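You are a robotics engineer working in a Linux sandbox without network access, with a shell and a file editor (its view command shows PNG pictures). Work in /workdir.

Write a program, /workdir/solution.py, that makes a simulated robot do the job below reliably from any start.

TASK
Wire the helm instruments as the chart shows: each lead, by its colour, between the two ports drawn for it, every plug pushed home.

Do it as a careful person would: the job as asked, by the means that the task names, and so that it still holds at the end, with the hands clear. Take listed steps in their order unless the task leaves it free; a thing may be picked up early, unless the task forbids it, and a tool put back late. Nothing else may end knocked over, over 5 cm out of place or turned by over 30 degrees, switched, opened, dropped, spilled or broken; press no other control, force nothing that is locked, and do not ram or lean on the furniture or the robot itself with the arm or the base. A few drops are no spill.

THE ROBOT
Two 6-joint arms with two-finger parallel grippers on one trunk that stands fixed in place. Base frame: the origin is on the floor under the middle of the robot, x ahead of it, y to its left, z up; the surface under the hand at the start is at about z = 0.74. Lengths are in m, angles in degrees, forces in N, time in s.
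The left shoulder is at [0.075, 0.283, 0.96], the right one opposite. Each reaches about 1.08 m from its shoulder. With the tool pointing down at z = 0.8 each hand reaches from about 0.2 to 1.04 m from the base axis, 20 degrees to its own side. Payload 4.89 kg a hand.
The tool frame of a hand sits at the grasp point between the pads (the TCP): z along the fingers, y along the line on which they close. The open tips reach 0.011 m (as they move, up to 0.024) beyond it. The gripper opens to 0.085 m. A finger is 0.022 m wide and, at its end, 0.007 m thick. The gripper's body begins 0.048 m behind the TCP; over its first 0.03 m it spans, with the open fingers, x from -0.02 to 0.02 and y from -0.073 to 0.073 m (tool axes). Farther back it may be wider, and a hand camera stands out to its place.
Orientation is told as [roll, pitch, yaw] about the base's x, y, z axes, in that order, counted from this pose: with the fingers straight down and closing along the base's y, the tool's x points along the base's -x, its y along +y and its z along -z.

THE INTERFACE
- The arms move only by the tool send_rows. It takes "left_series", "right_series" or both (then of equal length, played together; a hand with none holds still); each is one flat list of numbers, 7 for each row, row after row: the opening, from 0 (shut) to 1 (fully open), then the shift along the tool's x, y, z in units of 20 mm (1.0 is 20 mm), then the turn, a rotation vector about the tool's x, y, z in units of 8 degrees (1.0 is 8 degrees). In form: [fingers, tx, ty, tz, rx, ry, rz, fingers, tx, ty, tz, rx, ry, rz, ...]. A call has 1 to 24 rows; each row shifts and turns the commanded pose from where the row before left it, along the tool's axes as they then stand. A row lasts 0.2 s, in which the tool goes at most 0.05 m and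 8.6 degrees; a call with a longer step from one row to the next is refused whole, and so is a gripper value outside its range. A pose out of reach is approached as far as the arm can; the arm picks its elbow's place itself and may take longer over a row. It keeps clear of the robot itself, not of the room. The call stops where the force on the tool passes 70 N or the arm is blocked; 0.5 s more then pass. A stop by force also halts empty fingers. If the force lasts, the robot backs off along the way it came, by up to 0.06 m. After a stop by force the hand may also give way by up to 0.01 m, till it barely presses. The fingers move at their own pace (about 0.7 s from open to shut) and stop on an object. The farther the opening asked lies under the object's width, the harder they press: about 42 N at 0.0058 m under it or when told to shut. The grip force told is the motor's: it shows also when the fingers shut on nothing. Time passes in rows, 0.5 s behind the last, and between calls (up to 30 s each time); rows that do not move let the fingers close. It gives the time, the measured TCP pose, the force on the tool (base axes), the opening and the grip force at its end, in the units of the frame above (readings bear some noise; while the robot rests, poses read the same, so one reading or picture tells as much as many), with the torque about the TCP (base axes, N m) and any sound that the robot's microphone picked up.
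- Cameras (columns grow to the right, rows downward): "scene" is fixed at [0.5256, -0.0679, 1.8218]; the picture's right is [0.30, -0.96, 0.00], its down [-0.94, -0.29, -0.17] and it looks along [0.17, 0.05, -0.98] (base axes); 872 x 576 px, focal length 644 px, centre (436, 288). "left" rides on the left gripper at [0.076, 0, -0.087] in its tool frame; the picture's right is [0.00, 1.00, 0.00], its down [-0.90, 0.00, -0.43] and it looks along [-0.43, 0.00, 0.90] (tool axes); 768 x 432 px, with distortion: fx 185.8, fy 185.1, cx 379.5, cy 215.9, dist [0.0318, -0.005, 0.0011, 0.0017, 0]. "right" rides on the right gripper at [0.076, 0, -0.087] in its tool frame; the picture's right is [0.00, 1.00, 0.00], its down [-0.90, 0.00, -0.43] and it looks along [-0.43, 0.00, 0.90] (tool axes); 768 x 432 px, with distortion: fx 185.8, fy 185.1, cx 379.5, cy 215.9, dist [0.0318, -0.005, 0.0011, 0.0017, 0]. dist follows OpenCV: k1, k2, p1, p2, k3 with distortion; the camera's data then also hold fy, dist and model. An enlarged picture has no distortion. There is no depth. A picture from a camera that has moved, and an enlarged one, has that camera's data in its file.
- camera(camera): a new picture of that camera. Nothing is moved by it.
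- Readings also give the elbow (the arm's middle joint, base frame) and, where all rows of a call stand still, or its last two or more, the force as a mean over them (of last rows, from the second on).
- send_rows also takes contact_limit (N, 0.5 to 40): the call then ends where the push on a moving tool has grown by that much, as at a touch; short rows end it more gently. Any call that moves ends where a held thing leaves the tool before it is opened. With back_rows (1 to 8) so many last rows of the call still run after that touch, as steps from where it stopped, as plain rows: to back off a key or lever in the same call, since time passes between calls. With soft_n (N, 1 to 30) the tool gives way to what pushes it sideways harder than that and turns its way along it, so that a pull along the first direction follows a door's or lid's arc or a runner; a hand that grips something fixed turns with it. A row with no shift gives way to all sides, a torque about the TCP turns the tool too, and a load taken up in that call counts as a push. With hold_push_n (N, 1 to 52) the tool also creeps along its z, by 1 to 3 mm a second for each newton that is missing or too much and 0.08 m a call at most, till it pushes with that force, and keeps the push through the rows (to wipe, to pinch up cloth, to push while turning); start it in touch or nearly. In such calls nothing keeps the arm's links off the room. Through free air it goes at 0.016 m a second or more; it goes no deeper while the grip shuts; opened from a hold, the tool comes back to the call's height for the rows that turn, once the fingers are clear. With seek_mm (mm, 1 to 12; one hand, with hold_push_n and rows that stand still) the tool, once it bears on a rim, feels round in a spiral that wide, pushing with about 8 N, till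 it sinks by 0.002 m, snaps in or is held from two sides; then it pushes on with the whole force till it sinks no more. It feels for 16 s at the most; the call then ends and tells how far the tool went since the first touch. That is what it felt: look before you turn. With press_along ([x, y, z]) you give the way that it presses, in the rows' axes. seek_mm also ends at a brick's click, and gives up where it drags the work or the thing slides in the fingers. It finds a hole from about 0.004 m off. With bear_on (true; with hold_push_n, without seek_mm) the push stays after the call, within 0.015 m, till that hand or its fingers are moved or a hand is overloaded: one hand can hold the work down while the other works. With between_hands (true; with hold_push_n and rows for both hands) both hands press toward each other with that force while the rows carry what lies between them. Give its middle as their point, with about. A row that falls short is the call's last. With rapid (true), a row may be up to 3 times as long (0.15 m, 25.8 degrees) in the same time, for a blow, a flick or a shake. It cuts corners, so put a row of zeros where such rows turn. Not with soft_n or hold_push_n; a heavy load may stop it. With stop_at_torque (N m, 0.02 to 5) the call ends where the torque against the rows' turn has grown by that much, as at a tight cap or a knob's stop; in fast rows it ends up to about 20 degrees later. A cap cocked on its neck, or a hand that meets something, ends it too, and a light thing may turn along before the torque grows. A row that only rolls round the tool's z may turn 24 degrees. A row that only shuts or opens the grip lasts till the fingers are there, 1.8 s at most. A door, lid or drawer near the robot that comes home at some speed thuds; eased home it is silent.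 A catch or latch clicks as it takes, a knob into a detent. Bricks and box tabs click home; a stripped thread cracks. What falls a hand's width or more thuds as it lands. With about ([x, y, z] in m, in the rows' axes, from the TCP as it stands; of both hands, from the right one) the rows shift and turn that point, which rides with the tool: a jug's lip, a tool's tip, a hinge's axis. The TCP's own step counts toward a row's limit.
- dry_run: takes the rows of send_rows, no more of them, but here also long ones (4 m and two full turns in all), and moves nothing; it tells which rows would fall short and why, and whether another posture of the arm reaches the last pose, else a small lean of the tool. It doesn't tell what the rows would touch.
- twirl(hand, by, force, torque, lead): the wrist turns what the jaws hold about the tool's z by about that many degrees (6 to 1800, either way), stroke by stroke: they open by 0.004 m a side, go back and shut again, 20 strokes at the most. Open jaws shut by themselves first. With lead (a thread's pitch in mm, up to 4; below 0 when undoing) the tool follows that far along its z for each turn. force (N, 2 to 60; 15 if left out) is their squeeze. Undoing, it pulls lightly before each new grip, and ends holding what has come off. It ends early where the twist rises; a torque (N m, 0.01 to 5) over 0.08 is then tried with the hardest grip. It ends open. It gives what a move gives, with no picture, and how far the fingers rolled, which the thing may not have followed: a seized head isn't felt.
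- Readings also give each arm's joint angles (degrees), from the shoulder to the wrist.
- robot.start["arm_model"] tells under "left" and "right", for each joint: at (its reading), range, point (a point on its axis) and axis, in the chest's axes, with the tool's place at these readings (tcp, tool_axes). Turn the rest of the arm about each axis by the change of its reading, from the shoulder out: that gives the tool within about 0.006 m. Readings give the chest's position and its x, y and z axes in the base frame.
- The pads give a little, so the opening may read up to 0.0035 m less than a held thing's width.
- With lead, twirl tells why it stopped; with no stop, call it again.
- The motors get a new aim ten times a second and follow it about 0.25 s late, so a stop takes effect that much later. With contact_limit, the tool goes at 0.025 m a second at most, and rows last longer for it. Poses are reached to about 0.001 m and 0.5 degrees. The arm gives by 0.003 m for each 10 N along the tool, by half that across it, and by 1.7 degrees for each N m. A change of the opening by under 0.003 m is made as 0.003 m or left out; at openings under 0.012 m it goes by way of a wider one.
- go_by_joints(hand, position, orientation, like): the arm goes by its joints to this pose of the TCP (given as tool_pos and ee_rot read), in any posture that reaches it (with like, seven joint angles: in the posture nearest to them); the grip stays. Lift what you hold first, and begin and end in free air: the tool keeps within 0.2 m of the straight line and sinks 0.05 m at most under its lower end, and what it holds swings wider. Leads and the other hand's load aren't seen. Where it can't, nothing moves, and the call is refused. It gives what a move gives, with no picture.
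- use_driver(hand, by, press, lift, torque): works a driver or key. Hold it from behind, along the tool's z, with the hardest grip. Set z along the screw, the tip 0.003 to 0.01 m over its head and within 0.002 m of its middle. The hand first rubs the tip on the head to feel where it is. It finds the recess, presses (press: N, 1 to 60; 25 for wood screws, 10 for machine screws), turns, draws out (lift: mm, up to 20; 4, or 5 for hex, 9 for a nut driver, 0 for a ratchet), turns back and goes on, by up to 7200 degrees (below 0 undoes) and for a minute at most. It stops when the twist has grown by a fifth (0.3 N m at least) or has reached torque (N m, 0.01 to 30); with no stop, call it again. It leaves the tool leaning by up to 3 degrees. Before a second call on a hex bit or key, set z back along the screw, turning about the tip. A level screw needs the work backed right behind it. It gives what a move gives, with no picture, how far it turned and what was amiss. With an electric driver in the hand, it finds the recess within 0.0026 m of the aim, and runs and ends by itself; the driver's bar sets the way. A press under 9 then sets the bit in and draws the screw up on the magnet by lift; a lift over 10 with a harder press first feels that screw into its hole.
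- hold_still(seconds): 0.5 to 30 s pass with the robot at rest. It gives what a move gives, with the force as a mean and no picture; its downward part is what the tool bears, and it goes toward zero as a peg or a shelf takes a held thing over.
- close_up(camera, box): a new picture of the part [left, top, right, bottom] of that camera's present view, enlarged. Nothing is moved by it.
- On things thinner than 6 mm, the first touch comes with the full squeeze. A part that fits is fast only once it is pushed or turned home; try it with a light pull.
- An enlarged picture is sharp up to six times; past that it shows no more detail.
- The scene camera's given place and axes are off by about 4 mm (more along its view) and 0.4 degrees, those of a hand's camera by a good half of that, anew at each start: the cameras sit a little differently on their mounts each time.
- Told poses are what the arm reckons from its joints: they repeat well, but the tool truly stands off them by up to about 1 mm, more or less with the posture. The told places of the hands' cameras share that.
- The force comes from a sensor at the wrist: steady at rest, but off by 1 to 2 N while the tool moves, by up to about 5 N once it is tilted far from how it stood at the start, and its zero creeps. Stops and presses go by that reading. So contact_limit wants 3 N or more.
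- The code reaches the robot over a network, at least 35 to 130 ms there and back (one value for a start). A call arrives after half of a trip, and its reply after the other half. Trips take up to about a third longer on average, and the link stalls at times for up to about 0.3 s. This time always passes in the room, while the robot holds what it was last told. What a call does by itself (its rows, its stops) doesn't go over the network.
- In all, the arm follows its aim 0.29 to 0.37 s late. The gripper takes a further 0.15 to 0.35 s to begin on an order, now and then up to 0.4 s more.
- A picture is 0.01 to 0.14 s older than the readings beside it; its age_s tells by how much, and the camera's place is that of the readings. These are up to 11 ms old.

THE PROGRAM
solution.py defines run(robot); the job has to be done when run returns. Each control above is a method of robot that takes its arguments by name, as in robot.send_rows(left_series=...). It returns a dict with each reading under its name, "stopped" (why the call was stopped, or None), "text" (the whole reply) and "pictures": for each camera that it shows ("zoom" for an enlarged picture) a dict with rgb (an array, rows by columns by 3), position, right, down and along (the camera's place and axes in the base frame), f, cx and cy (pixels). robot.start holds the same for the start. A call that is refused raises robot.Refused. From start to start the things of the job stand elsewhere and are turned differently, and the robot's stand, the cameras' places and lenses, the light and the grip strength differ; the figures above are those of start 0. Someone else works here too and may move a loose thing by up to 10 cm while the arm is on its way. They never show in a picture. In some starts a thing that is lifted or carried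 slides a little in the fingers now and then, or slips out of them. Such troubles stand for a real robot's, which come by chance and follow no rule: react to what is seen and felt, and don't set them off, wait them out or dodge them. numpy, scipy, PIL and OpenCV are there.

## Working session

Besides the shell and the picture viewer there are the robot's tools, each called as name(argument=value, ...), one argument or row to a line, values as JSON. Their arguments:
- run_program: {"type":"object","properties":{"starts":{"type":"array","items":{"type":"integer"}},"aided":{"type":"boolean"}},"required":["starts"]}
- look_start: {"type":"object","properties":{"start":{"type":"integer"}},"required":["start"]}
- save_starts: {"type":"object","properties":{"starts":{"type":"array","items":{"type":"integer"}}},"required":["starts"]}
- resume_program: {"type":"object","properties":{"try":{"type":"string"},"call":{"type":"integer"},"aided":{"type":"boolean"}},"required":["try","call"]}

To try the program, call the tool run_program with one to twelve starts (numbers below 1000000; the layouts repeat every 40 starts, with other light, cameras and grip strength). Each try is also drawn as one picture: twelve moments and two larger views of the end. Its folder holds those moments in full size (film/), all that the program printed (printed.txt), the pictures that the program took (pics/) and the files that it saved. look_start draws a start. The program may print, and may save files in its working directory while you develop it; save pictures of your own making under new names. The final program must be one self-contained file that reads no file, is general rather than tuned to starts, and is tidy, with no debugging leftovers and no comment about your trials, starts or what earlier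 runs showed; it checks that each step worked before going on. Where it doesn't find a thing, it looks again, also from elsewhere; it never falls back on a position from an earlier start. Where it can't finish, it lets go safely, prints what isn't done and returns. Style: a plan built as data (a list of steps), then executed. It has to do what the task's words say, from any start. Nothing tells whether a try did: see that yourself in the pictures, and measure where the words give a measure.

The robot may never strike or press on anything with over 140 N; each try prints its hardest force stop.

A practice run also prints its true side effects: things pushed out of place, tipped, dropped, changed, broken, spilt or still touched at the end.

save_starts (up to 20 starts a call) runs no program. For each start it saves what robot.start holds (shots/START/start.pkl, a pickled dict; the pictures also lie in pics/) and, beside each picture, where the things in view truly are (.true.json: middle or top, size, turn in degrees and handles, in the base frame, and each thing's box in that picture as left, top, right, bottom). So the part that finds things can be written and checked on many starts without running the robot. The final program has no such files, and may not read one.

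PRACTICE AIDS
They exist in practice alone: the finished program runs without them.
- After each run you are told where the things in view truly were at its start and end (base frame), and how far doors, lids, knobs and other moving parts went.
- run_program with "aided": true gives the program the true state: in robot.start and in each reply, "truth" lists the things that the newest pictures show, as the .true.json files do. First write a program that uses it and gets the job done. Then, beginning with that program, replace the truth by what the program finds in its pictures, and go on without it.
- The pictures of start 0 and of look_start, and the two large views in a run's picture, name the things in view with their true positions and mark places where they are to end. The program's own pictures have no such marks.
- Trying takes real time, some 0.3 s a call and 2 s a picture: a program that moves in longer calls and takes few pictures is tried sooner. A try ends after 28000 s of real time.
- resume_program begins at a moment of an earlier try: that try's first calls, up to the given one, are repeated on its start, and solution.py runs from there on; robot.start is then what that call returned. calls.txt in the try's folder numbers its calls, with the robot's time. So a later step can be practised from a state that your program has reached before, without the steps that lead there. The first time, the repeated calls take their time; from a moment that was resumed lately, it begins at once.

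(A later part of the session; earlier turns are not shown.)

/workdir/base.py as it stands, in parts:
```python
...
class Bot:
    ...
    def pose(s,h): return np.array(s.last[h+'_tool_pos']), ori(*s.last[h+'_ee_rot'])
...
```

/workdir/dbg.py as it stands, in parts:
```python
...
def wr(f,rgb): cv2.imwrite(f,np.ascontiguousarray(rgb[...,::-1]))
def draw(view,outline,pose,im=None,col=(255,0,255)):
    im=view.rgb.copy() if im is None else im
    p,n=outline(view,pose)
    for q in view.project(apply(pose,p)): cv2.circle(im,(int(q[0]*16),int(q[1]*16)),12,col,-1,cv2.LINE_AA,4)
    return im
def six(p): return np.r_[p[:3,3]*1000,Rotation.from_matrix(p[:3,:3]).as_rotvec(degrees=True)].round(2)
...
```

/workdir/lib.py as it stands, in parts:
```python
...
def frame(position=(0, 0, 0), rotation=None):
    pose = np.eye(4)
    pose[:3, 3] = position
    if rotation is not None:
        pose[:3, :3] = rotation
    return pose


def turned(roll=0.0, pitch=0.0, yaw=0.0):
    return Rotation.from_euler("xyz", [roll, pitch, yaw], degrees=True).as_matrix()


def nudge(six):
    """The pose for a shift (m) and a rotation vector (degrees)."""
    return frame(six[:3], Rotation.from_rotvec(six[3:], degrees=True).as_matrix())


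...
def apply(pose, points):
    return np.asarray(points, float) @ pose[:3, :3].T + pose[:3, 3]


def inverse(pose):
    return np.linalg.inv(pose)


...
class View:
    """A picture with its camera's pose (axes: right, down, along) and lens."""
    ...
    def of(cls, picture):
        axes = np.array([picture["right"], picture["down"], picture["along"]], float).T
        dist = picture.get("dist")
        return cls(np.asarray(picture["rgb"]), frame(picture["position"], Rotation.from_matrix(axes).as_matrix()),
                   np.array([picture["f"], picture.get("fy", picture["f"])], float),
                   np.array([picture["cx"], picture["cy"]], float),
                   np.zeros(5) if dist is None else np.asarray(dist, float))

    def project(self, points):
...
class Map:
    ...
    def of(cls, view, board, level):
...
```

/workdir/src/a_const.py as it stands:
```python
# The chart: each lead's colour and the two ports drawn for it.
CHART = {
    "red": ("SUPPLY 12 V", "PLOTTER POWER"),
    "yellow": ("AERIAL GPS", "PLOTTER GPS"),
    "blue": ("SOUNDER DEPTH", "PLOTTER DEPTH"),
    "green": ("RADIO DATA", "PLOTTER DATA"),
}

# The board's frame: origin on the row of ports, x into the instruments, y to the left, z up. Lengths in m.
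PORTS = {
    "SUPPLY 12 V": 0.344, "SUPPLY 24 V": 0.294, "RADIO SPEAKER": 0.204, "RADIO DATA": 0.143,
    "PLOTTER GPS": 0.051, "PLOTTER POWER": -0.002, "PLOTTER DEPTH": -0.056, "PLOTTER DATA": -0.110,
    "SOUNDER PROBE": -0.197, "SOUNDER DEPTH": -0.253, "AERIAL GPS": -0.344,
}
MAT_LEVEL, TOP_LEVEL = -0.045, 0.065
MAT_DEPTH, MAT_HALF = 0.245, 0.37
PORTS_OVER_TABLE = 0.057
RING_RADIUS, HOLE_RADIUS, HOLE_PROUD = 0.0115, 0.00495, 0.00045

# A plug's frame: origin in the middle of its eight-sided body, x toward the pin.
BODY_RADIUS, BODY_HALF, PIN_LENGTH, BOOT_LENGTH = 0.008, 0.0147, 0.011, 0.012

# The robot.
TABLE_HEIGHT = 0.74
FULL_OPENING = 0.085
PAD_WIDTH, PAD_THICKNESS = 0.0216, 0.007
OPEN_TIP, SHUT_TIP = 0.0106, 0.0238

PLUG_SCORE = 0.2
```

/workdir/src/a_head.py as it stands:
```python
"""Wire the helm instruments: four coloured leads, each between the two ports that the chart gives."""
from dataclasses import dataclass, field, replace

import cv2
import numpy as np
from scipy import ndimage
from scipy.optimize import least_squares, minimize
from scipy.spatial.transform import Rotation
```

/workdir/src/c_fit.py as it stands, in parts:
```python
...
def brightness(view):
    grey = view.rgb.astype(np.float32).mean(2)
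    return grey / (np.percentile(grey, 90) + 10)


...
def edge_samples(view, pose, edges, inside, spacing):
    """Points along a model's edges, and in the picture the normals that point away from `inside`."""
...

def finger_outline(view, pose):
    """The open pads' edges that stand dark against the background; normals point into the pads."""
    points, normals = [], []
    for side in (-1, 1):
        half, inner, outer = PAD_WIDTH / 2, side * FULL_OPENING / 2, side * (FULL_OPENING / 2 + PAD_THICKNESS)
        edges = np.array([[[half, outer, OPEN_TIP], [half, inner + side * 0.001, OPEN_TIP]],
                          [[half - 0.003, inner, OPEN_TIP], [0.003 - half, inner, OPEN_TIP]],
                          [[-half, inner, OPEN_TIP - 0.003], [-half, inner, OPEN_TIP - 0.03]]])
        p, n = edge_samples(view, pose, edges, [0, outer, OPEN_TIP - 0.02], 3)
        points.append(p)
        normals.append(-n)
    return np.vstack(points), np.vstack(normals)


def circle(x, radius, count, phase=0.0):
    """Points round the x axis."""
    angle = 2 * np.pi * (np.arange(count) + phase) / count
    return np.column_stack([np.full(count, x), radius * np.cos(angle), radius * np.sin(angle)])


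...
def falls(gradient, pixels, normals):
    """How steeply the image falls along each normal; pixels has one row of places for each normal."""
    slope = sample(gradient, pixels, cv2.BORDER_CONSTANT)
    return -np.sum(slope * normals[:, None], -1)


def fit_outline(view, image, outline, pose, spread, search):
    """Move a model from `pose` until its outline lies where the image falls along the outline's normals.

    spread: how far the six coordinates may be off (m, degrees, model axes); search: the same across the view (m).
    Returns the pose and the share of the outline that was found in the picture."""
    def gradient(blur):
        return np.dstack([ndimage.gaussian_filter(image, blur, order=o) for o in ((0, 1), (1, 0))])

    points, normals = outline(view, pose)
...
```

```bash
cd /workdir && cat base.py dbg.py t1.py calib2.py solution.py
```

```text
import numpy as np, cv2, pickle
from scipy.spatial.transform import Rotation as Rot
R0=np.diag([-1.,1.,-1.])
def ori(r=0,p=0,y=0): return Rot.from_euler('xyz',[r,p,y],degrees=True).as_matrix()@R0
class Bot:
    def __init__(s,robot):
        s.r=robot; s.last=robot.start; s.open={'left':1.,'right':1.}; s.log=[]
    def note(s,o):
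        s.last={**s.last,**o}; return o
    def pose(s,h): return np.array(s.last[h+'_tool_pos']), ori(*s.last[h+'_ee_rot'])
    def rows(s,h,p,R,g,step=0.04,turn=8.0,n=None):
        p0,Rc=s.pose(h); p=np.array(p,float)
        rv=Rot.from_matrix(Rc.T@R).as_rotvec(degrees=True)
        n=n or int(max(1,np.ceil(np.linalg.norm(p-p0)/step),np.ceil(np.linalg.norm(rv)/turn)))
        dR=Rot.from_rotvec(rv/n,degrees=True).as_matrix(); out=[]
        for i in range(n):
            out.append([g,*(Rc.T@(p-p0)/n/0.02),*(rv/n/8)]); Rc=Rc@dR
        return out
    def send(s,h,rows,**k):
        for i in range(0,len(rows),24):
            o=s.note(s.r.send_rows(**{h+'_series':[float(x) for r in rows[i:i+24] for x in r]},**k))
            if o['stopped']: print('STOP',o['stopped']); break
        return o
    def go(s,h,p,R,g=None,step=0.04,n=None,**k):
        if g is not None: s.open[h]=g
        return s.send(h,s.rows(h,p,R,s.open[h],step,n=n),**k)
    def grip(s,h,g):
        s.open[h]=g; return s.send(h,[[g,0,0,0,0,0,0]])
    def cam(s,c,tag=''):
        o=s.note(s.r.camera(camera=c)); p=o['pictures'][c]; s.log.append((tag,c,p,s.pose(c) if c!='scene' else None)); return p
    def zoom(s,c,box,tag=''):
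        o=s.note(s.r.close_up(camera=c,box=[int(b) for b in box])); p=o['pictures']['zoom']; s.log.append((tag,c,p,s.pose(c) if c!='scene' else None)); return p
    def save(s): pickle.dump(s.log,open('log.pkl','wb'))
    def show(s,h,tag=''):
        o=s.last; print(tag,'t',o['time_s'],o[h+'_tool_pos'],o[h+'_ee_rot'],'F',o[h+'_ft_force'],'T',o[h+'_wrist_torque'],'gap',o[h+'_finger_gap'],o[h+'_grip_force'],o['stopped'],[l for l in o['text'].split('\n') if not l.startswith(('left','right','time','chest'))])
    def truth(s,c):
        for t in s.last.get('truth',[]):
            if t['name'].startswith(c) and 'plug' in t['name']: print('   ',{k:v for k,v in t.items() if k not in('size','box')})
from lib import *
import pickle
def wr(f,rgb): cv2.imwrite(f,np.ascontiguousarray(rgb[...,::-1]))
def draw(view,outline,pose,im=None,col=(255,0,255)):
    im=view.rgb.copy() if im is None else im
    p,n=outline(view,pose)
    for q in view.project(apply(pose,p)): cv2.circle(im,(int(q[0]*16),int(q[1]*16)),12,col,-1,cv2.LINE_AA,4)
    return im
def six(p): return np.r_[p[:3,3]*1000,Rotation.from_matrix(p[:3,:3]).as_rotvec(degrees=True)].round(2)
np.set_printoptions(suppress=True,precision=4,linewidth=200)
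from dbg import *
import glob,json,time
offs=[]
for f in sorted(glob.glob('runs/007*/log.pkl')):
    s=int(f.split('start')[1].split('/')[0]); L=pickle.load(open(f,'rb')); views=[]
    T=[t for c in('scene','left','right') for t in json.load(open(f'shots/{s}/pics/000_{c}.true.json'))['things'] if 'plug' in t['name']]
    for l in L:
        v=View.of(l[2]); tool=frame(*l[3]); v.pose=frame(apply(tool,[0.076,0,-0.087]),v.pose[:3,:3])
        if l[0]=='fingers':
            q,sc=fit_outline(v,brightness(v),finger_outline,tool,[.003,.003,.003,.1,.1,.1],0.009); corr=inverse(q)@tool; fs=(six(corr)[:3],round(sc,2))
        if l[0]=='survey':
            v.pose=tool@corr@inverse(tool)@v.pose; views.append(v); print('  ',l[1],*fs,end='')
    t=time.time(); B,m=locate_board(views); print('\n',s,six(B),m.round(2),round(time.time()-t,1))
    o=[]
    for P in PORT_PLACES:
        dy=np.arange(-8,8.1,0.25)/1000; C=apply(B,P+dy[:,None]*[0,1,0])[None]
        r=[(x.max(),dy[x.argmax()]) for x in (ring_match(v,brightness(v),C)[0] for v in views)]
        o.append(max(r)[1]*1000 if max(r)[0]>0.7 else np.nan)
    offs.append(o)
    for c in CHART:
        tr=np.unique([t['centre'] for t in T if t['name'].startswith(c)],axis=0); good=[];bad=[]
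        for v in views:
            for sc,p in find_plugs(v,B,c):
                d=np.linalg.norm(tr[:,:2]-p[:2,3],axis=1).min()
                (good if d<0.015 else bad).append((round(sc,2),round(d*1000),round(heading(p))))
        print('    ',c,good,'BAD',[b[0] for b in bad][:3])
print(np.nanmedian(offs,0))
from dbg import *
import lib, glob
exec(open('calib.py').read().split("for tag,G")[0].split('import lib, glob')[1])
obs=[]; G=frame([0.8435,0.154,0.797],turned(0,0,-0.6))
for l in L:
    if l[0]!='ring': continue
    v,tool=V(l); q,s=fit_outline(v,brightness(v),ring_outline,G,[.01,.01,.01,1,1,1],0.008)
    obs.append((v,*edges(v,brightness(v),ring_outline,q,6)))
def res(x):
    out=[]
    for i,(v,p,n,f) in enumerate(obs):
        w=replace(v,pose=v.pose@nudge(np.r_[0,0,0,x[9:12]])); w.pose[:3,3]+=x[12+3*i:15+3*i]/1000
        big=(np.linalg.norm(p,axis=1)>0.008)[:,None]
        P=p*np.where(big,x[6],x[7])+np.where(big,0,[x[8]/1000,0,0])
        out.append(np.sum((w.project(apply(G@nudge(np.r_[x[:3]/1000,x[3:6]]),P))-f)*n,1))
    return np.r_[np.concatenate(out),x[9:12]/0.25,x[12:]/0.1,x[3:6]/10]
r=least_squares(res,np.r_[np.zeros(6),1,1,0,np.zeros(3+3*len(obs))],loss='soft_l1',f_scale=0.7); print(r.x[:12], 'rms',np.median(abs(r.fun)), abs(r.x[12:]).max())
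# fingers
def segs(sh,side):
    tip,inner,farx,rt=sh; I=side*inner
    return [([0.011,side*(inner+0.0065),tip],[0.011,side*(inner+0.0015),tip]),([0.007,I,tip+rt],[-0.007,I,tip+rt]),([farx,I,tip-0.004],[farx,I,tip-0.03])]
sh0=np.array([0.0095,0.0425,-0.011,0.0])
def outl(view,pose,sh=sh0):
    P=[];N=[]
    for side in(-1,1):
        p,n=edge_samples(view,pose,segs(sh,side),[0,side*0.05,-0.01],3); P.append(p);N.append(-n)
    return np.vstack(P),np.vstack(N)
obs=[]
for f in sorted(glob.glob('runs/007*/log.pkl')):
    for l in pickle.load(open(f,'rb')):
        if l[0]!='fingers': continue
        v,tool=V(l); q,s=fit_outline(v,brightness(v),outl,tool,[.003,.003,.003,.3,.3,.3],0.008)
        p,n,fd=edges(v,brightness(v),outl,q,6); obs.append((v,tool,p,n,fd,six(inverse(tool)@q),f[9:-8]+l[1]))
def res(x):
    out=[]
    for i,(v,tool,p,n,f,_,_) in enumerate(obs):
        k=np.where(abs(p[:,0]-0.011)<1e-6,0,np.where(abs(p[:,0]+0.011)<1e-6,2,1))
        P=p.copy(); P[k==0,2]+=x[0]/1000; P[k==1,2]+=x[1]/1000; P[k==2,0]+=x[2]/1000; P[:,1]+=np.sign(p[:,1])*x[3]/1000
        e=x[4+6*i:10+6*i]; C=inverse(tool)@v.pose
        out.append(np.sum((v.project(apply(tool@C@nudge(np.r_[e[:3]/1000,e[3:]])@inverse(C),P))-f)*n,1)); out.append(e/[2,2,3,.25,.25,.25])
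    return np.concatenate(out+[[x[3]/0.05]])
r=least_squares(res,np.zeros(4+6*len(obs)),loss='soft_l1',f_scale=0.7); print(r.x[:4],np.median(abs(r.fun)))
E=r.x[4:].reshape(-1,6)
for o,e in zip(obs,E): print(o[-1],e.round(2))
print(E.mean(0),E.std(0))
import numpy as np, cv2, pickle
from scipy.spatial.transform import Rotation as Rot
R0=np.diag([-1.,1.,-1.])
def ori(r=0,p=0,y=0): return Rot.from_euler('xyz',[r,p,y],degrees=True).as_matrix()@R0
class Bot:
    def __init__(s,robot):
        s.r=robot; s.last=robot.start; s.open={'left':1.,'right':1.}; s.log=[]
    def note(s,o):
        s.last={**s.last,**o}; return o
    def pose(s,h): return np.array(s.last[h+'_tool_pos']), ori(*s.last[h+'_ee_rot'])
    def rows(s,h,p,R,g,step=0.04,turn=8.0,n=None):
        p0,Rc=s.pose(h); p=np.array(p,float)
        rv=Rot.from_matrix(Rc.T@R).as_rotvec(degrees=True)
        n=n or int(max(1,np.ceil(np.linalg.norm(p-p0)/step),np.ceil(np.linalg.norm(rv)/turn)))
        dR=Rot.from_rotvec(rv/n,degrees=True).as_matrix(); out=[]
        for i in range(n):
            out.append([g,*(Rc.T@(p-p0)/n/0.02),*(rv/n/8)]); Rc=Rc@dR
        return out
    def send(s,h,rows,**k):
        for i in range(0,len(rows),24):
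            o=s.note(s.r.send_rows(**{h+'_series':[float(x) for r in rows[i:i+24] for x in r]},**k))
            if o['stopped']: print('STOP',o['stopped']); break
        return o
    def go(s,h,p,R,g=None,step=0.04,n=None,**k):
        if g is not None: s.open[h]=g
        return s.send(h,s.rows(h,p,R,s.open[h],step,n=n),**k)
    def grip(s,h,g):
        s.open[h]=g; return s.send(h,[[g,0,0,0,0,0,0]])
    def cam(s,c,tag=''):
        o=s.note(s.r.camera(camera=c)); p=o['pictures'][c]; s.log.append((tag,c,p,s.pose(c) if c!='scene' else None)); return p
    def zoom(s,c,box,tag=''):
        o=s.note(s.r.close_up(camera=c,box=[int(b) for b in box])); p=o['pictures']['zoom']; s.log.append((tag,c,p,s.pose(c) if c!='scene' else None)); return p
    def save(s): pickle.dump(s.log,open('log.pkl','wb'))
    def show(s,h,tag=''):
        o=s.last; print(tag,'t',o['time_s'],o[h+'_tool_pos'],o[h+'_ee_rot'],'F',o[h+'_ft_force'],'T',o[h+'_wrist_torque'],'gap',o[h+'_finger_gap'],o[h+'_grip_force'],o['stopped'],[l for l in o['text'].split('\n') if not l.startswith(('left','right','time','chest'))])
    def truth(s,c):
        for t in s.last.get('truth',[]):
            if t['name'].startswith(c) and 'plug' in t['name']: print('   ',{k:v for k,v in t.items() if k not in('size','box')})
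def box(b,h,X,w=128):
    p,R=b.pose(h); c=R.T@(np.array(X)-p)-[0.076,0,-0.087]
    x=c[1]; y=-0.903*c[0]-0.43*c[2]; z=-0.43*c[0]+0.903*c[2]
    u=379.5+185.8*x/z; v=215.9+185.1*y/z
    return [u-w/2,v-w*0.28125,u+w/2,v+w*0.28125]
def run(robot):
    b=Bot(robot)
    for h,s in (('left',1),('right',-1)):
        b.go(h,[0.38,0.2*s,0.93],ori()); b.zoom(h,[282,222,478,312],'fingers')
        b.go(h,[0.60,0.2*s,0.95],ori(0,-20,0)); p=b.cam(h,'survey')
    print(list(robot.camera(camera='left').keys()))
    if abs(robot.start['left_tool_pos'][0]-0.5711)<0.001:
        h='left'; b.go('right',[0.4,-0.3,1.05],ori())
        R=ori(0,-20,90); G=np.array([0.665,0.328,0.76])
        for d in ([0,0,0.07],[0,0,0.03],[0,0.05,0.035],[0,0.09,0.035],[0,-0.03,0.05],[0.03,0.04,0.03],[-0.03,0.04,0.03]):
            b.go(h,G+d,R,step=0.03); b.send(h,[[1,0,0,0,0,0,0]]*2); b.zoom(h,box(b,h,G),'plug')
        R=ori(0,-20,0); G=np.array([0.8435,0.154,0.797])
        b.go(h,[0.7,0.2,0.88],R)
        for d in ([-0.07,0,0.017],[-0.10,0,0.017],[-0.04,0,0.017],[-0.05,0,0.06],[-0.07,0.025,0.017],[-0.07,-0.025,0.017],[-0.04,0.07,0.06],[-0.04,-0.07,0.06]):
            b.go(h,G+d,R,step=0.03); b.send(h,[[1,0,0,0,0,0,0]]*2); b.zoom(h,box(b,h,G),'ring')
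    b.save()
```

View /workdir/start0/pics/000_scene.png

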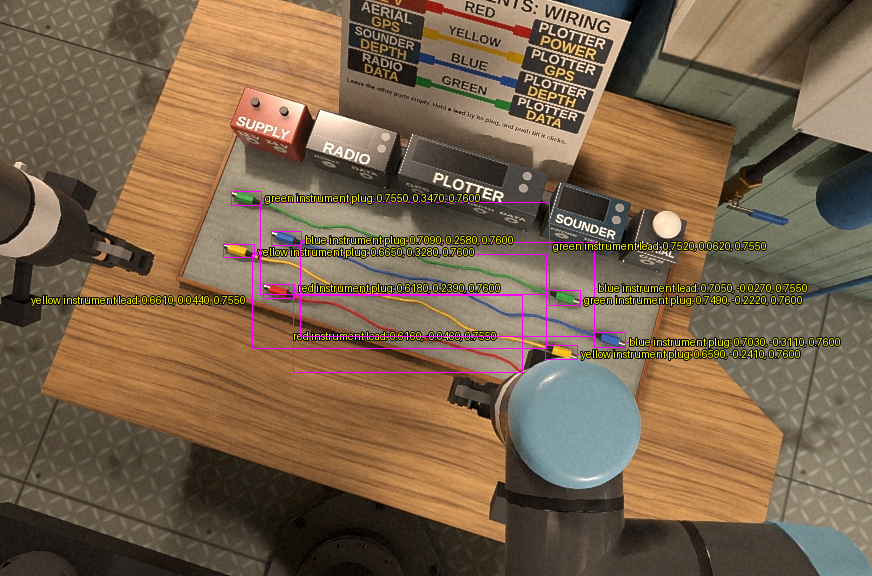

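```bash
cd /workdir && cat calib.py && python3 calib2.py && nproc && cat > tmp/f.py <<'E'
import sys; sys.path.insert(0,'.')
from dbg import *
import glob
ims=[]
for f in sorted(glob.glob('runs/007*/log.pkl'))[:3]:
    for l in pickle.load(open(f,'rb')):
        if l[0]!='fingers': continue
        v=View.of(l[2]); tool=frame(*l[3]); v.pose=frame(apply(tool,[0.076,0,-0.087]),v.pose[:3,:3])
        q,sc=fit_outline(v,brightness(v),finger_outline,tool,[.003,.003,.003,.1,.1,.1],0.009)
        im=draw(v,finger_outline,tool,col=(0,255,0)); ims.append(draw(v,finger_outline,q,im)); print(f,l[1],six(inverse(tool)@q),sc)
wr('tmp/a.png',np.vstack([np.hstack(ims[i:i+2]) for i in (0,2,4)]))
E
python3 tmp/f.py
```

```text
from dbg import *
import lib, glob
def edges(view,image,outline,pose,reach=4):
    g=np.dstack([ndimage.gaussian_filter(image,1.3,order=o) for o in ((0,1),(1,0))])
    pts,n=outline(view,pose); px=view.project(apply(pose,pts)); st=np.arange(-reach,reach+.01,.1)
    sl=falls(g,px[:,None]+st[:,None]*n[:,None],n); b=sl.argmax(1); ok=(sl.max(1)>0.012)&(b>0)&(b<len(st)-1)
    return pts[ok],n[ok],(px+st[b][:,None]*n)[ok]
L=pickle.load(open('runs/007_start0/log.pkl','rb'))
def V(l):
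    v=View.of(l[2]); tool=frame(l[3][0],l[3][1]); m=inverse(tool)@v.pose; 
    v.pose=frame(apply(tool,[0.076,0,-0.087]),v.pose[:3,:3]); return v,tool
for tag,G,outl,img in (('plug',frame([0.665,0.328,0.76],turned(0,0,89.5)),plug_outline,lambda v:tint(v.rgb,'yellow')),('ring',frame([0.8435,0.154,0.797],turned(0,0,-0.6)),ring_outline,brightness)):
    obs=[]
    for l in L:
        if l[0]!=tag: continue
        v,tool=V(l); q,s=fit_outline(v,img(v),outl,G,[.01,.01,.01,3,3,3] if tag=='plug' else [.01,.01,.01,1,1,1],0.008)
        print(tag,q[:3,3],six(inverse(G)@q)[3:],round(s,2))
        if s>0.6: obs.append((v,*edges(v,img(v),outl,q)))
    def res(x):
        out=[]
        for i,(v,p,n,f) in enumerate(obs):
            w=replace(v,pose=v.pose@nudge(np.r_[0,0,0,x[8:11]])); w.pose[:3,3]+=x[11+3*i:14+3*i]/1000
            if tag=='plug': P=p*[x[6],x[7],x[7]]
            else: P=p*np.where(np.linalg.norm(p,axis=1)>0.008,x[6],x[7])[:,None]
            out.append(np.sum((w.project(apply(G@nudge(np.r_[x[:3]/1000,x[3:6]]),P))-f)*n,1))
        return np.r_[np.concatenate(out),x[8:11]/0.25,x[11:]/0.1,x[3:6]/10]
    x=np.r_[np.zeros(6),1,1,np.zeros(3+3*len(obs))]
    r=least_squares(res,x,loss='soft_l1',f_scale=0.7); print(r.x[:11], 'rms',np.median(abs(r.fun)), abs(r.x[11:]).max())
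[ 1.3936  0.0491 -1.9264 -0.2975 -0.3154 -0.0938  1.0061  1.0055  0.0102 -0.2026  0.0678 -0.1167] rms 0.22110101594771164 0.199507968126254
[3.9259 2.6062 1.0953 0.003 ] 0.20370030091413138
start0left [ 0.35  1.66 -0.57 -0.03 -0.1  -0.02]
start0right [ 0.36 -0.88  0.2   0.39  0.05 -0.12]
start15left [ 2.53  1.02 -3.42  0.04 -0.03  0.11]
start15right [ 0.66  3.98 -2.96  0.12  0.03 -0.06]
start2left [ 0.59  1.33 -2.31 -0.09 -0.05 -0.18]
start2right [-0.03  2.41  0.02 -0.42 -0.39  0.21]
start24left [-0.57 -0.56 -0.69  0.28  0.01  0.18]
start24right [ 0.73  0.01 -0.34  0.07  0.    0.05]
start32left [-3.75 -1.66 -1.89  0.18  0.11 -0.53]
start32right [-0.5   2.1  -0.69  0.87 -0.5   0.35]
start37left [ 2.61  0.63  0.01 -0.17 -0.53  1.08]
start37right [ 1.45  5.62  0.2  -0.03 -0.08 -0.01]
start7left [-0.38  4.53 -2.9   0.52  0.3  -0.27]
start7right [ 2.41  2.86 -2.68 -0.1  -0.    0.2 ]
start9left [ 1.77 -0.29  0.98 -0.03  0.01  0.07]
start9right [-1.14  0.44  1.11 -0.72  0.19 -0.22]
[ 0.4441  1.4501 -0.9961  0.055  -0.0623  0.0521] [1.5577 1.9821 1.4307 0.3545 0.2213 0.3384]
2
runs/007_start0/log.pkl left [-0.39  0.16  0.47  0.01  0.   -0.  ] 0.5909090909090909
runs/007_start0/log.pkl right [ 2.11  0.55  2.54  0.03  0.   -0.03] 0.7816091954022989
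runs/007_start15/log.pkl left [ 1.49  2.38 -1.98 -0.05  0.    0.05] 0.9234972677595629
runs/007_start15/log.pkl right [-1.25  0.77 -2.7   0.02  0.01 -0.01] 0.8858695652173914
runs/007_start2/log.pkl left [ 0.56  0.6  -1.27  0.09 -0.   -0.08] 0.8895027624309392
runs/007_start2/log.pkl right [-1.8  -1.05 -0.02  0.    0.01  0.01] 0.864406779661017
```

View /workdir/tmp/a.png

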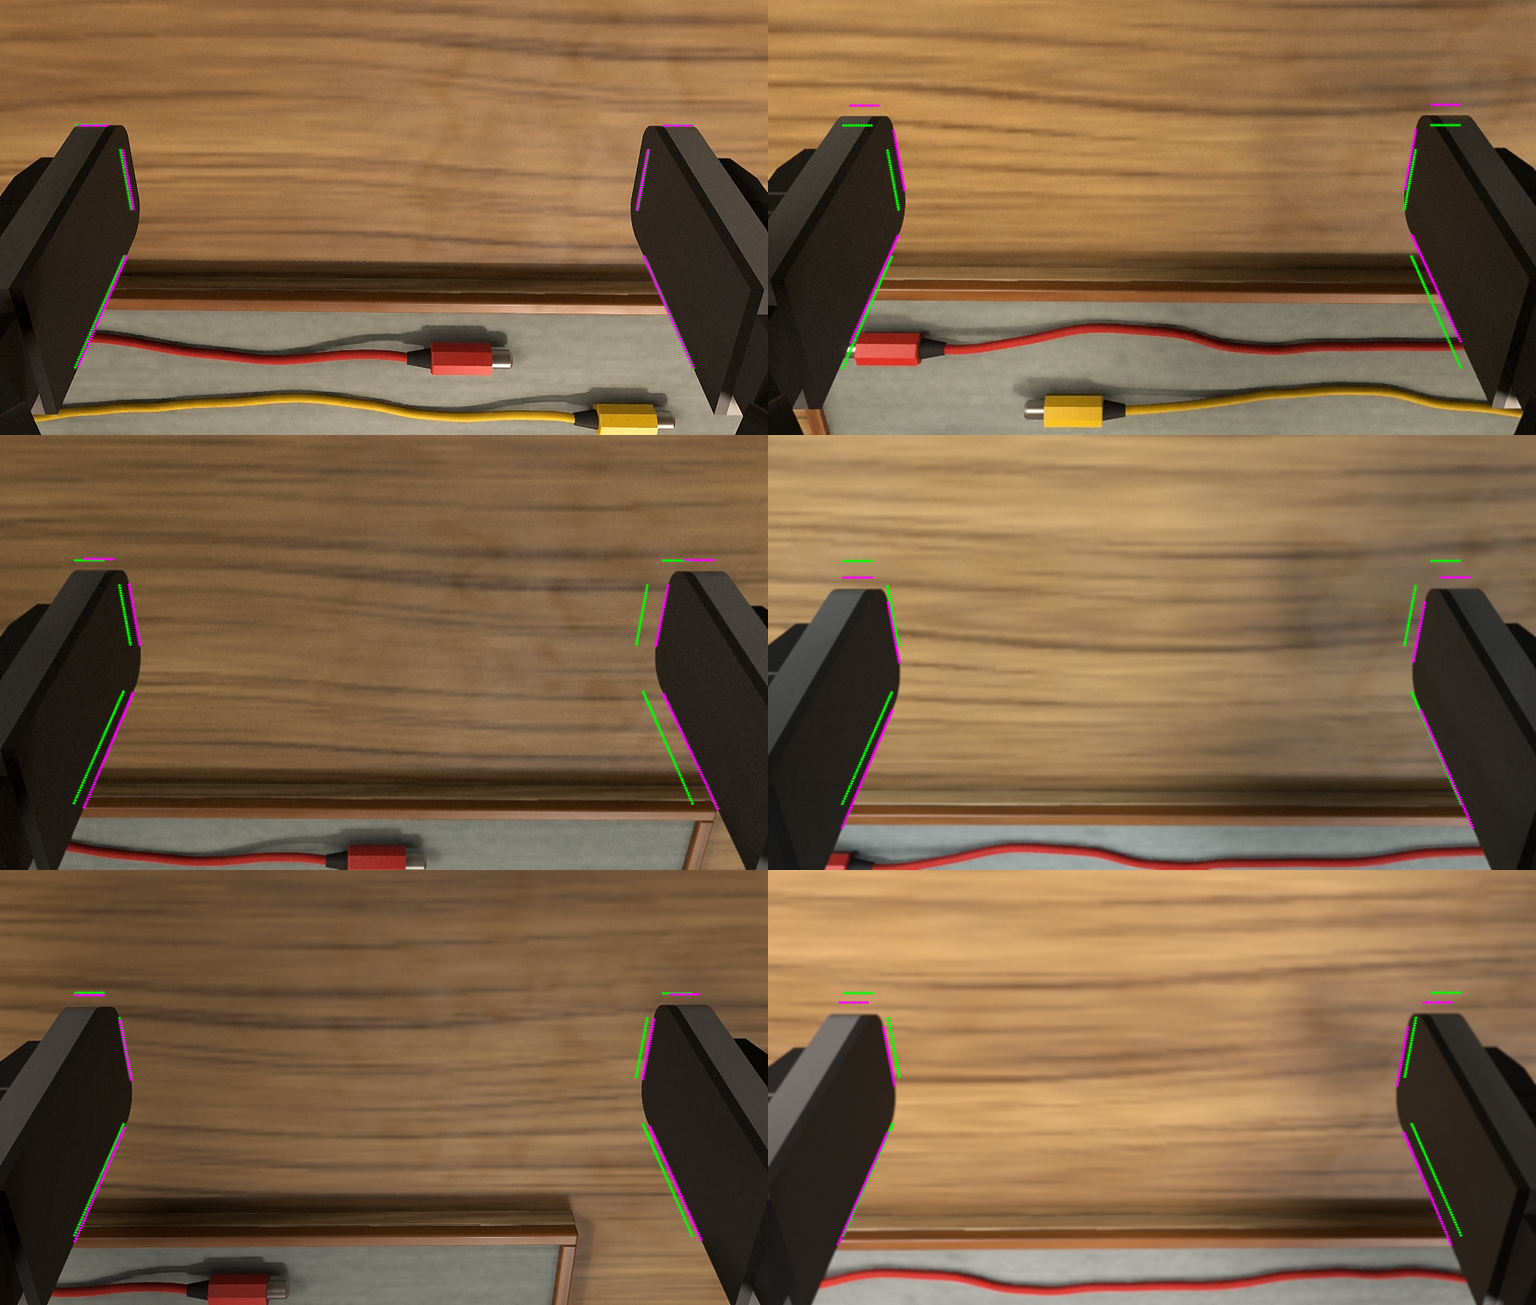

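```bash
cd /workdir && ls tmp
```

```text
a.png
f.py
m1.png
m2.png
m3.png
m4.png
```

```bash
cd /workdir && cat > calib3.py <<'E'
from dbg import *
import glob
def edges(view,image,outline,pose,reach=4):
    g=np.dstack([ndimage.gaussian_filter(image,1.3,order=o) for o in ((0,1),(1,0))])
    pts,n=outline(view,pose); px=view.project(apply(pose,pts)); st=np.arange(-reach,reach+.01,.1)
    sl=falls(g,px[:,None]+st[:,None]*n[:,None],n); b=sl.argmax(1); ok=(sl.max(1)>0.012)&(b>0)&(b<len(st)-1)
    return pts[ok],n[ok],(px+st[b][:,None]*n)[ok]
def outl(view,pose):
    P=[];N=[]
    for side in(-1,1):
        I=side*0.0425
        segs=[([0.011,side*0.049,0.0078],[0.011,side*0.044,0.0078]),([0.006,I,0.0106],[-0.006,I,0.0106]),([-0.011,I,0.004],[-0.011,I,-0.02])]
        p,n=edge_samples(view,pose,np.array(segs),[0,side*0.05,-0.01],3); P.append(p);N.append(-n)
    return np.vstack(P),np.vstack(N)
obs=[];ims=[]
for f in sorted(glob.glob('runs/007*/log.pkl')):
    for l in pickle.load(open(f,'rb')):
        if l[0]!='fingers': continue
        v=View.of(l[2]); tool=frame(*l[3]); v.pose=frame(apply(tool,[0.076,0,-0.087]),v.pose[:3,:3])
        q,s=fit_outline(v,brightness(v),outl,tool,[.005,.005,.005,.1,.1,.1],0.009)
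        print(f[9:-8],l[1],six(inverse(tool)@q),round(s,2),round(v.focal[0],1))
        p,n,fd=edges(v,brightness(v),outl,q,6); obs.append((v,tool,p,n,fd,f[9:-8]+l[1])); ims.append(cv2.resize(draw(v,outl,q),None,fx=.5,fy=.5,interpolation=cv2.INTER_AREA))
wr('tmp/a.png',np.vstack([np.hstack(ims[i:i+4]) for i in (0,4,8,12)]))
def res(x):
    out=[]
    for i,(v,tool,p,n,f,_) in enumerate(obs):
        k=np.where(abs(p[:,0]-0.011)<1e-6,0,np.where(abs(p[:,0]+0.011)<1e-6,2,1))
        P=p.copy(); P[k==0,2]+=x[0]/1000; P[k==1,2]+=x[1]/1000; P[k==2,0]+=x[2]/1000; P[:,1]+=np.sign(p[:,1])*x[3]/1000
        e=x[4+6*i:10+6*i]; C=inverse(tool)@v.pose
        out.append(np.sum((v.project(apply(tool@C@nudge(np.r_[e[:3]/1000,e[3:]])@inverse(C),P))-f)*n,1)); out.append(e/[2,2,3,.25,.25,.25])
    return np.concatenate(out+[[x[3]/0.05]])
r=least_squares(res,np.zeros(4+6*len(obs)),loss='soft_l1',f_scale=0.7); print(r.x[:4],np.median(abs(r.fun)))
E=r.x[4:].reshape(-1,6)
for o,e in zip(obs,E): print(o[-1],e.round(2))
print(E.mean(0),E.std(0))
E
python3 calib3.py
```

```text
start0 left [-0.31  0.16  3.4   0.01 -0.01 -0.01] 0.72 734.1
start0 right [ 2.23  0.55  2.45  0.03 -0.01 -0.02] 0.75 734.1
start15 left [ 1.66  2.38 -2.08 -0.04 -0.01  0.04] 0.86 734.1
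start15 right [-1.1   0.77 -2.79  0.02 -0.   -0.01] 0.9 734.1
start2 left [ 0.72  0.64 -1.56  0.04 -0.01 -0.03] 0.93 734.1
start2 right [-1.68 -1.06 -0.12  0.01 -0.   -0.  ] 0.76 734.1
start24 left [ 2.21 -0.72  1.2  -0.04 -0.    0.03] 0.88 734.1
start24 right [ 1.27  0.68  4.35 -0.   -0.01 -0.  ] 0.92 734.1
start32 left [ 3.66 -2.95  3.88  0.01  0.01 -0.01] 0.63 734.1
start32 right [ 0.64 -1.87  0.93 -0.01 -0.01  0.01] 0.84 734.1
start37 left [ 0.25  0.33  2.64  0.03 -0.01 -0.02] 0.76 734.1
start37 right [-4.13  1.28  2.68  0.04 -0.01 -0.03] 0.74 734.1
start7 left [-1.12  0.52 -2.56  0.03 -0.   -0.02] 0.83 734.1
start7 right [-0.48  2.26 -2.35 -0.07 -0.01  0.05] 0.86 734.1
start9 left [ 0.95  1.73  2.53 -0.03  0.01  0.03] 0.84 734.1
start9 right [-0.66 -0.56  1.46  0.02  0.   -0.01] 0.81 734.1
[3.3719 2.9296 0.8049 0.0043] 0.18048703045877712
start0left [ 0.18  0.68  0.98 -0.01 -0.02 -0.02]
start0right [ 0.64 -1.16 -0.98 -0.02 -0.06 -0.04]
start15left [ 2.26  1.3  -4.82 -0.04  0.08  0.07]
start15right [ 1.04  4.37 -4.38  0.15 -0.12  0.02]
start2left [ 0.4   1.82 -3.75 -0.02  0.02 -0.21]
start2right [-0.91  3.5  -1.62  0.01 -0.06  0.01]
start24left [-0.34 -0.46 -2.    0.11 -0.07  0.24]
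start24right [ 0.87 -0.91  1.1   0.13 -0.06  0.05]
start32left [-3.41 -2.   -0.75  0.55 -0.04 -0.49]
start32right [-1.51  0.92 -1.65 -0.03 -0.13  0.11]
start37left [ 0.32  0.08  0.19 -0.27 -0.02 -0.09]
start37right [ 1.49  3.94  2.15 -0.35 -0.1  -0.01]
start7left [ 0.11  4.12 -4.07  0.05  0.12 -0.16]
start7right [ 2.33  2.76 -3.97 -0.37  0.04  0.2 ]
start9left [ 3.83  1.55 -0.89  0.86 -0.76  0.54]
start9right [ 3.33  3.68 -1.13  0.97 -1.48  0.8 ]
[ 0.6651  1.51   -1.5988  0.107  -0.1674  0.0639] [1.7474 1.9935 2.057  0.3697 0.3873 0.2862]
```

View /workdir/tmp/a.png

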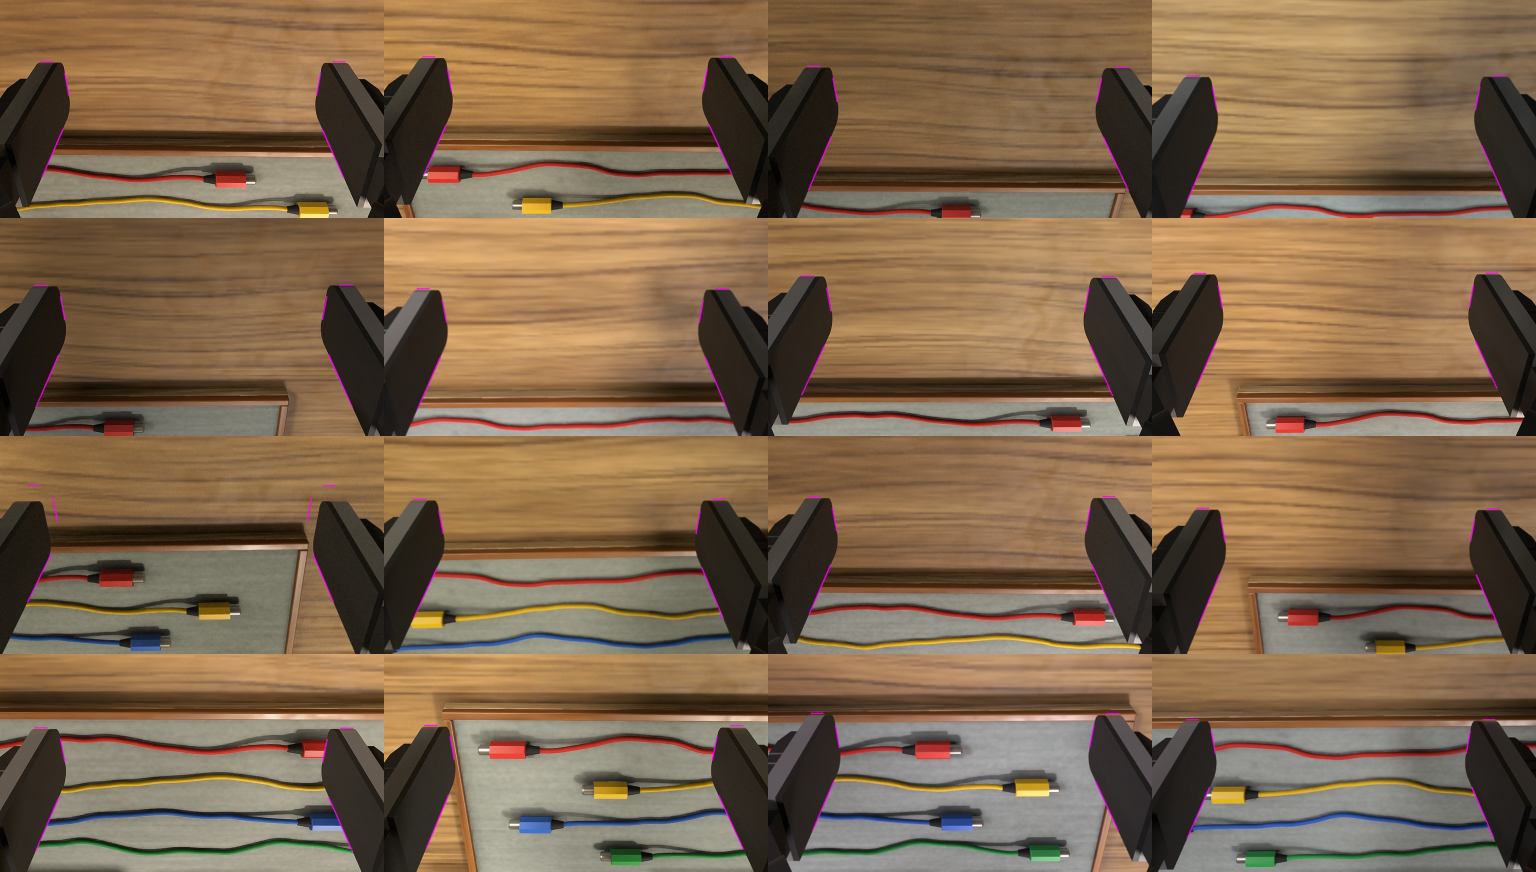

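```bash
cd /workdir && python3 - <<'E'
s=open('src/c_fit.py').read()
old=s[s.index('def finger_outline'):s.index('def circle')]
new='''def finger_outline(view, pose):
    """The open pads' edges that stand dark against the background, in the camera's frame; normals point into the pads."""
    points, normals, half = [], [], PAD_WIDTH / 2
    for side in (-1, 1):
        inner, outer = side * FULL_OPENING / 2, side * (FULL_OPENING / 2 + PAD_THICKNESS)
        edges = [[[PAD_CORNER[0], outer, PAD_CORNER[1]], [PAD_CORNER[0], inner + side * 0.001, PAD_CORNER[1]]],
                 [[half - 0.004, inner, OPEN_TIP], [0.004 - half, inner, OPEN_TIP]],
                 [[-half, inner, OPEN_TIP - 0.005], [-half, inner, OPEN_TIP - 0.03]]]
        p, n = edge_samples(view, pose, apply(inverse(MOUNT), edges), apply(inverse(MOUNT), [0, outer, -0.01]), 3)
        points.append(p)
        normals.append(-n)
    return np.vstack(points), np.vstack(normals)


'''
s=s.replace(old,new)
old=s[s.index('def fit_outline'):]
new='''def best_overlay(view, gradient, points, normals, search):
    """The shift (base axes) of up to `search` that lays these outline points best on the picture's edges."""
    middle = points.mean(0)
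    ray = middle - view.pose[:3, 3]
    pixel_size = ray @ view.pose[:3, 2] / view.focal[0]
    span = np.arange(-int(search / pixel_size / 2), int(search / pixel_size / 2) + 1) * 2.0
    shifts = np.stack(np.meshgrid(span, span), -1).reshape(-1, 2)
    best, shift = -np.inf, None
    for farther in np.array([0, -0.003, 0.003, -0.006, 0.006])[:, None] * ray / np.linalg.norm(ray):
        pixels = view.project(points + farther)
        support = np.concatenate([np.tanh(40 * falls(gradient, pixels[:, None] + part, normals)).mean(0)
                                  for part in np.array_split(shifts, len(shifts) // 4000 + 1)])
        if support.max() > best + 0.01:
            best, shift = support.max(), farther + view.pose[:3, :2] @ shifts[support.argmax()] * pixel_size
    return shift


def fit_outline(view, image, outline, pose, spread, search):
    """Move a model from `pose` until its outline lies where the image falls along the outline's normals.

    spread: how far the six coordinates may be off (m, degrees, model axes); search: the same across the view (m).
    Returns the pose and the share of the outline that was found in the picture."""
    def gradient(blur):
        return np.dstack([ndimage.gaussian_filter(image, blur, order=o) for o in ((0, 1), (1, 0))])

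    points, normals = outline(view, pose)
    if len(points) < 12:
        return pose, 0.0
    six = np.r_[pose[:3, :3].T @ best_overlay(view, gradient(3.0), apply(pose, points), normals, search), 0, 0, 0]
    fine, spread = gradient(1.3), np.asarray(spread, float)
    for reach in (10, 6, 4, 3):
        points, normals = outline(view, pose @ nudge(six))
        if len(points) < 12:
            return pose, 0.0
        pixels = view.project(apply(pose @ nudge(six), points))
        steps = np.arange(-reach, reach + 0.01, 0.25)
        slopes = falls(fine, pixels[:, None] + steps[:, None] * normals[:, None], normals)
        best = slopes.argmax(1)
        weight = np.clip(slopes.max(1) / 0.02, 0, 1) * (best > 0) * (best < len(steps) - 1)
        found = pixels + steps[best][:, None] * normals

        def misses(value):
            return np.sum((view.project(apply(pose @ nudge(value), points)) - found) * normals, 1)

        def residuals(scaled):
            miss, soft = misses((scaled - 10) * spread), reach / 4
            return np.r_[weight * soft * np.sign(miss) * np.sqrt(np.log1p((miss / soft) ** 2)), 2 * (scaled - 10)]

        six = (least_squares(residuals, six / spread + 10, max_nfev=25).x - 10) * spread
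    return pose @ nudge(six), float(np.mean((np.abs(misses(six)) < 1.8) & (weight > 0.4)))


'''
s=s.replace(old,new)
open('src/c_fit.py','w').write(s)
s=open('src/a_const.py').read()
s=s.replace("OPEN_TIP, SHUT_TIP = 0.0106, 0.0238","OPEN_TIP, SHUT_TIP = 0.0106, 0.0238\nPAD_CORNER = (0.0103, 0.0088)")
open('src/a_const.py','w').write(s)
s=open('src/b_geo.py').read()
s+='''

MOUNT = frame([0.076, 0.0, -0.087], turned(pitch=-25.45, yaw=0) @ turned(yaw=90))
'''
open('src/b_geo.py','w').write(s)
E
cat src/a_head.py src/a_const.py src/b_geo.py src/c_fit.py src/d_find.py > lib.py
cat > tmp/f.py <<'E'
import sys; sys.path.insert(0,'.')
from dbg import *
import glob,time
ims=[];E=[]
for f in sorted(glob.glob('runs/007*/log.pkl')):
    for l in pickle.load(open(f,'rb')):
        if l[0]!='fingers': continue
        v=View.of(l[2]); tool=frame(*l[3]); print(six(inverse(tool@MOUNT)@v.pose),end=' '); v.pose=tool@MOUNT; t=time.time()
        q,sc=fit_outline(v,brightness(v),finger_outline,v.pose,[.004,.004,.004,.2,.2,.2],0.012)
        ims.append(cv2.resize(draw(v,finger_outline,q),None,fx=.5,fy=.5,interpolation=cv2.INTER_AREA)); e=six(inverse(q)@v.pose); E.append(e); print(f[9:-8],l[1],e,round(sc,2),round(time.time()-t,2))
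wr('tmp/a.png',np.vstack([np.hstack(ims[i:i+4]) for i in (0,4,8,12)])); print(np.mean(E,0),np.std(E,0))
E
python3 tmp/f.py
```

```text
[ 0.85  1.19  0.64  0.06 -0.08 -0.03] start0 left [-0.31  0.97 -3.24  0.06 -0.01 -0.02] 0.86 0.19
[ 0.4   0.86 -0.29  0.06 -0.01  0.04] start0 right [-0.61  2.81 -1.28  0.06  0.03  0.05] 0.9 0.18
[-0.4  -0.67 -0.8   0.08 -0.01 -0.03] start15 left [-2.35  0.36  2.55  0.07 -0.03 -0.08] 0.99 0.19
[-0.89  0.43 -0.2   0.12 -0.02  0.01] start15 right [-0.83 -2.54  2.06  0.06  0.02  0.03] 0.96 0.18
[-0.25 -0.66 -0.13 -0.1  -0.01 -0.02] start2 left [-0.6   0.14  1.4   0.06  0.04  0.14] 0.99 0.18
[-0.2  -0.3  -0.18 -0.11 -0.04  0.02] start2 right [ 0.94 -1.52 -0.76  0.04  0.    0.01] 0.91 0.18
[ 1.15  0.55  0.48 -0.05 -0.04 -0.04] start24 left [ 0.58  2.5  -0.4   0.02 -0.05 -0.21] 0.96 0.17
[ 0.7  -0.21 -0.14 -0.03 -0.01  0.05] start24 right [-0.77  2.92 -3.48  0.02  0.01  0.01] 0.99 0.18
[-0.05  1.1   0.38 -0.03  0.07 -0.02] start32 left [3.06 1.47 4.96 0.07 0.04 0.01] 0.99 0.19
[ 0.15  0.92  0.29 -0.01  0.06  0.01] start32 right [ 1.92  0.85 -0.63  0.05  0.03 -0.01] 0.98 0.19
[-0.7   0.14  0.4  -0.09 -0.09  0.  ] start37 left [-0.53  1.4  -2.41  0.08  0.01  0.03] 0.92 0.18
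[-0.58  0.91 -0.16 -0.04 -0.08 -0.11] start37 right [-1.32 -2.67 -4.25  0.09 -0.02 -0.04] 0.88 0.19
[-1.03 -0.31 -0.04 -0.1  -0.09 -0.06] start7 left [-0.61 -2.04  1.68  0.05 -0.02  0.01] 0.89 0.18
[-1.    0.68 -0.15 -0.13 -0.09  0.03] start7 right [-2.43 -1.34  1.79  0.08 -0.07 -0.12] 0.98 0.19
[-1.1   0.33  0.12 -0.03  0.04 -0.02] start9 left [-1.65  1.73 -1.92 -0.01 -0.01 -0.06] 0.83 0.18
[-0.64  0.8  -0.06 -0.02  0.17 -0.01] start9 right [ 0.81 -0.12 -1.69  0.01  0.07  0.03] 0.81 0.18
[-0.2937  0.3075 -0.3513  0.0506  0.0025 -0.0138] [1.4186 1.8019 2.4642 0.027  0.0351 0.0761]
```

```bash
cd /workdir && cat > tmp/g.py <<'E'
import sys; sys.path.insert(0,'.')
from dbg import *
ims=[]
for f in ('runs/004_start0/log.pkl','runs/006_start0/log.pkl'):
    for i,l in enumerate(pickle.load(open(f,'rb'))):
        print(f,i,l[0],l[1],l[2]['rgb'].shape,round(l[2]['f']),l[3][0] if l[3] else None)
        if l[2]['f']>700: 
            im=cv2.resize(l[2]['rgb'],(512,290),interpolation=cv2.INTER_AREA); cv2.putText(im,f[5:8]+' %d %s'%(i,l[0]),(5,20),0,0.7,(255,255,255),2); ims.append(im)
while len(ims)%3: ims.append(ims[0]*0)
wr('tmp/a.png',np.vstack([np.hstack(ims[i:i+3]) for i in range(0,len(ims),3)]))
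E
python3 tmp/g.py
```

```text
runs/004_start0/log.pkl 0 above left (432, 768, 3) 186 [0.7553 0.3421 0.8168]
runs/004_start0/log.pkl 1 abovez left (435, 768, 3) 1118 [0.7553 0.3421 0.8168]
runs/004_start0/log.pkl 2 pre left (435, 768, 3) 1118 [0.755  0.3427 0.7787]
runs/004_start0/log.pkl 3 held0 left (435, 768, 3) 1118 [0.755  0.3426 0.7788]
runs/004_start0/log.pkl 4 held1 left (435, 768, 3) 1118 [0.7549 0.3429 0.839 ]
runs/004_start0/log.pkl 5 front left (432, 768, 3) 186 [0.7854 0.1595 0.8119]
runs/004_start0/log.pkl 6 frontz left (435, 768, 3) 897 [0.7854 0.1595 0.8119]
runs/004_start0/log.pkl 7 near left (435, 768, 3) 1118 [0.8075 0.1589 0.8111]
runs/004_start0/log.pkl 8 in left (435, 768, 3) 1118 [0.8242 0.1575 0.81  ]
runs/004_start0/log.pkl 9 end left (432, 768, 3) 186 [0.8112 0.1589 0.8701]
runs/004_start0/log.pkl 10 endz left (435, 768, 3) 897 [0.8112 0.1589 0.8701]
runs/004_start0/log.pkl 11  scene (576, 872, 3) 644 None
runs/006_start0/log.pkl 0 near left (435, 768, 3) 1118 [0.8075 0.1549 0.817 ]
runs/006_start0/log.pkl 1 in left (435, 768, 3) 1118 [0.8135 0.1543 0.8161]
runs/006_start0/log.pkl 2 in left (435, 768, 3) 1118 [0.8166 0.1539 0.8159]
runs/006_start0/log.pkl 3 in left (435, 768, 3) 1118 [0.818  0.154  0.8161]
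runs/006_start0/log.pkl 4 in left (435, 768, 3) 1118 [0.8231 0.1538 0.8158]
runs/006_start0/log.pkl 5 endz left (435, 768, 3) 896 [0.8098 0.1552 0.8759]
runs/006_start0/log.pkl 6  scene (576, 872, 3) 644 None
```

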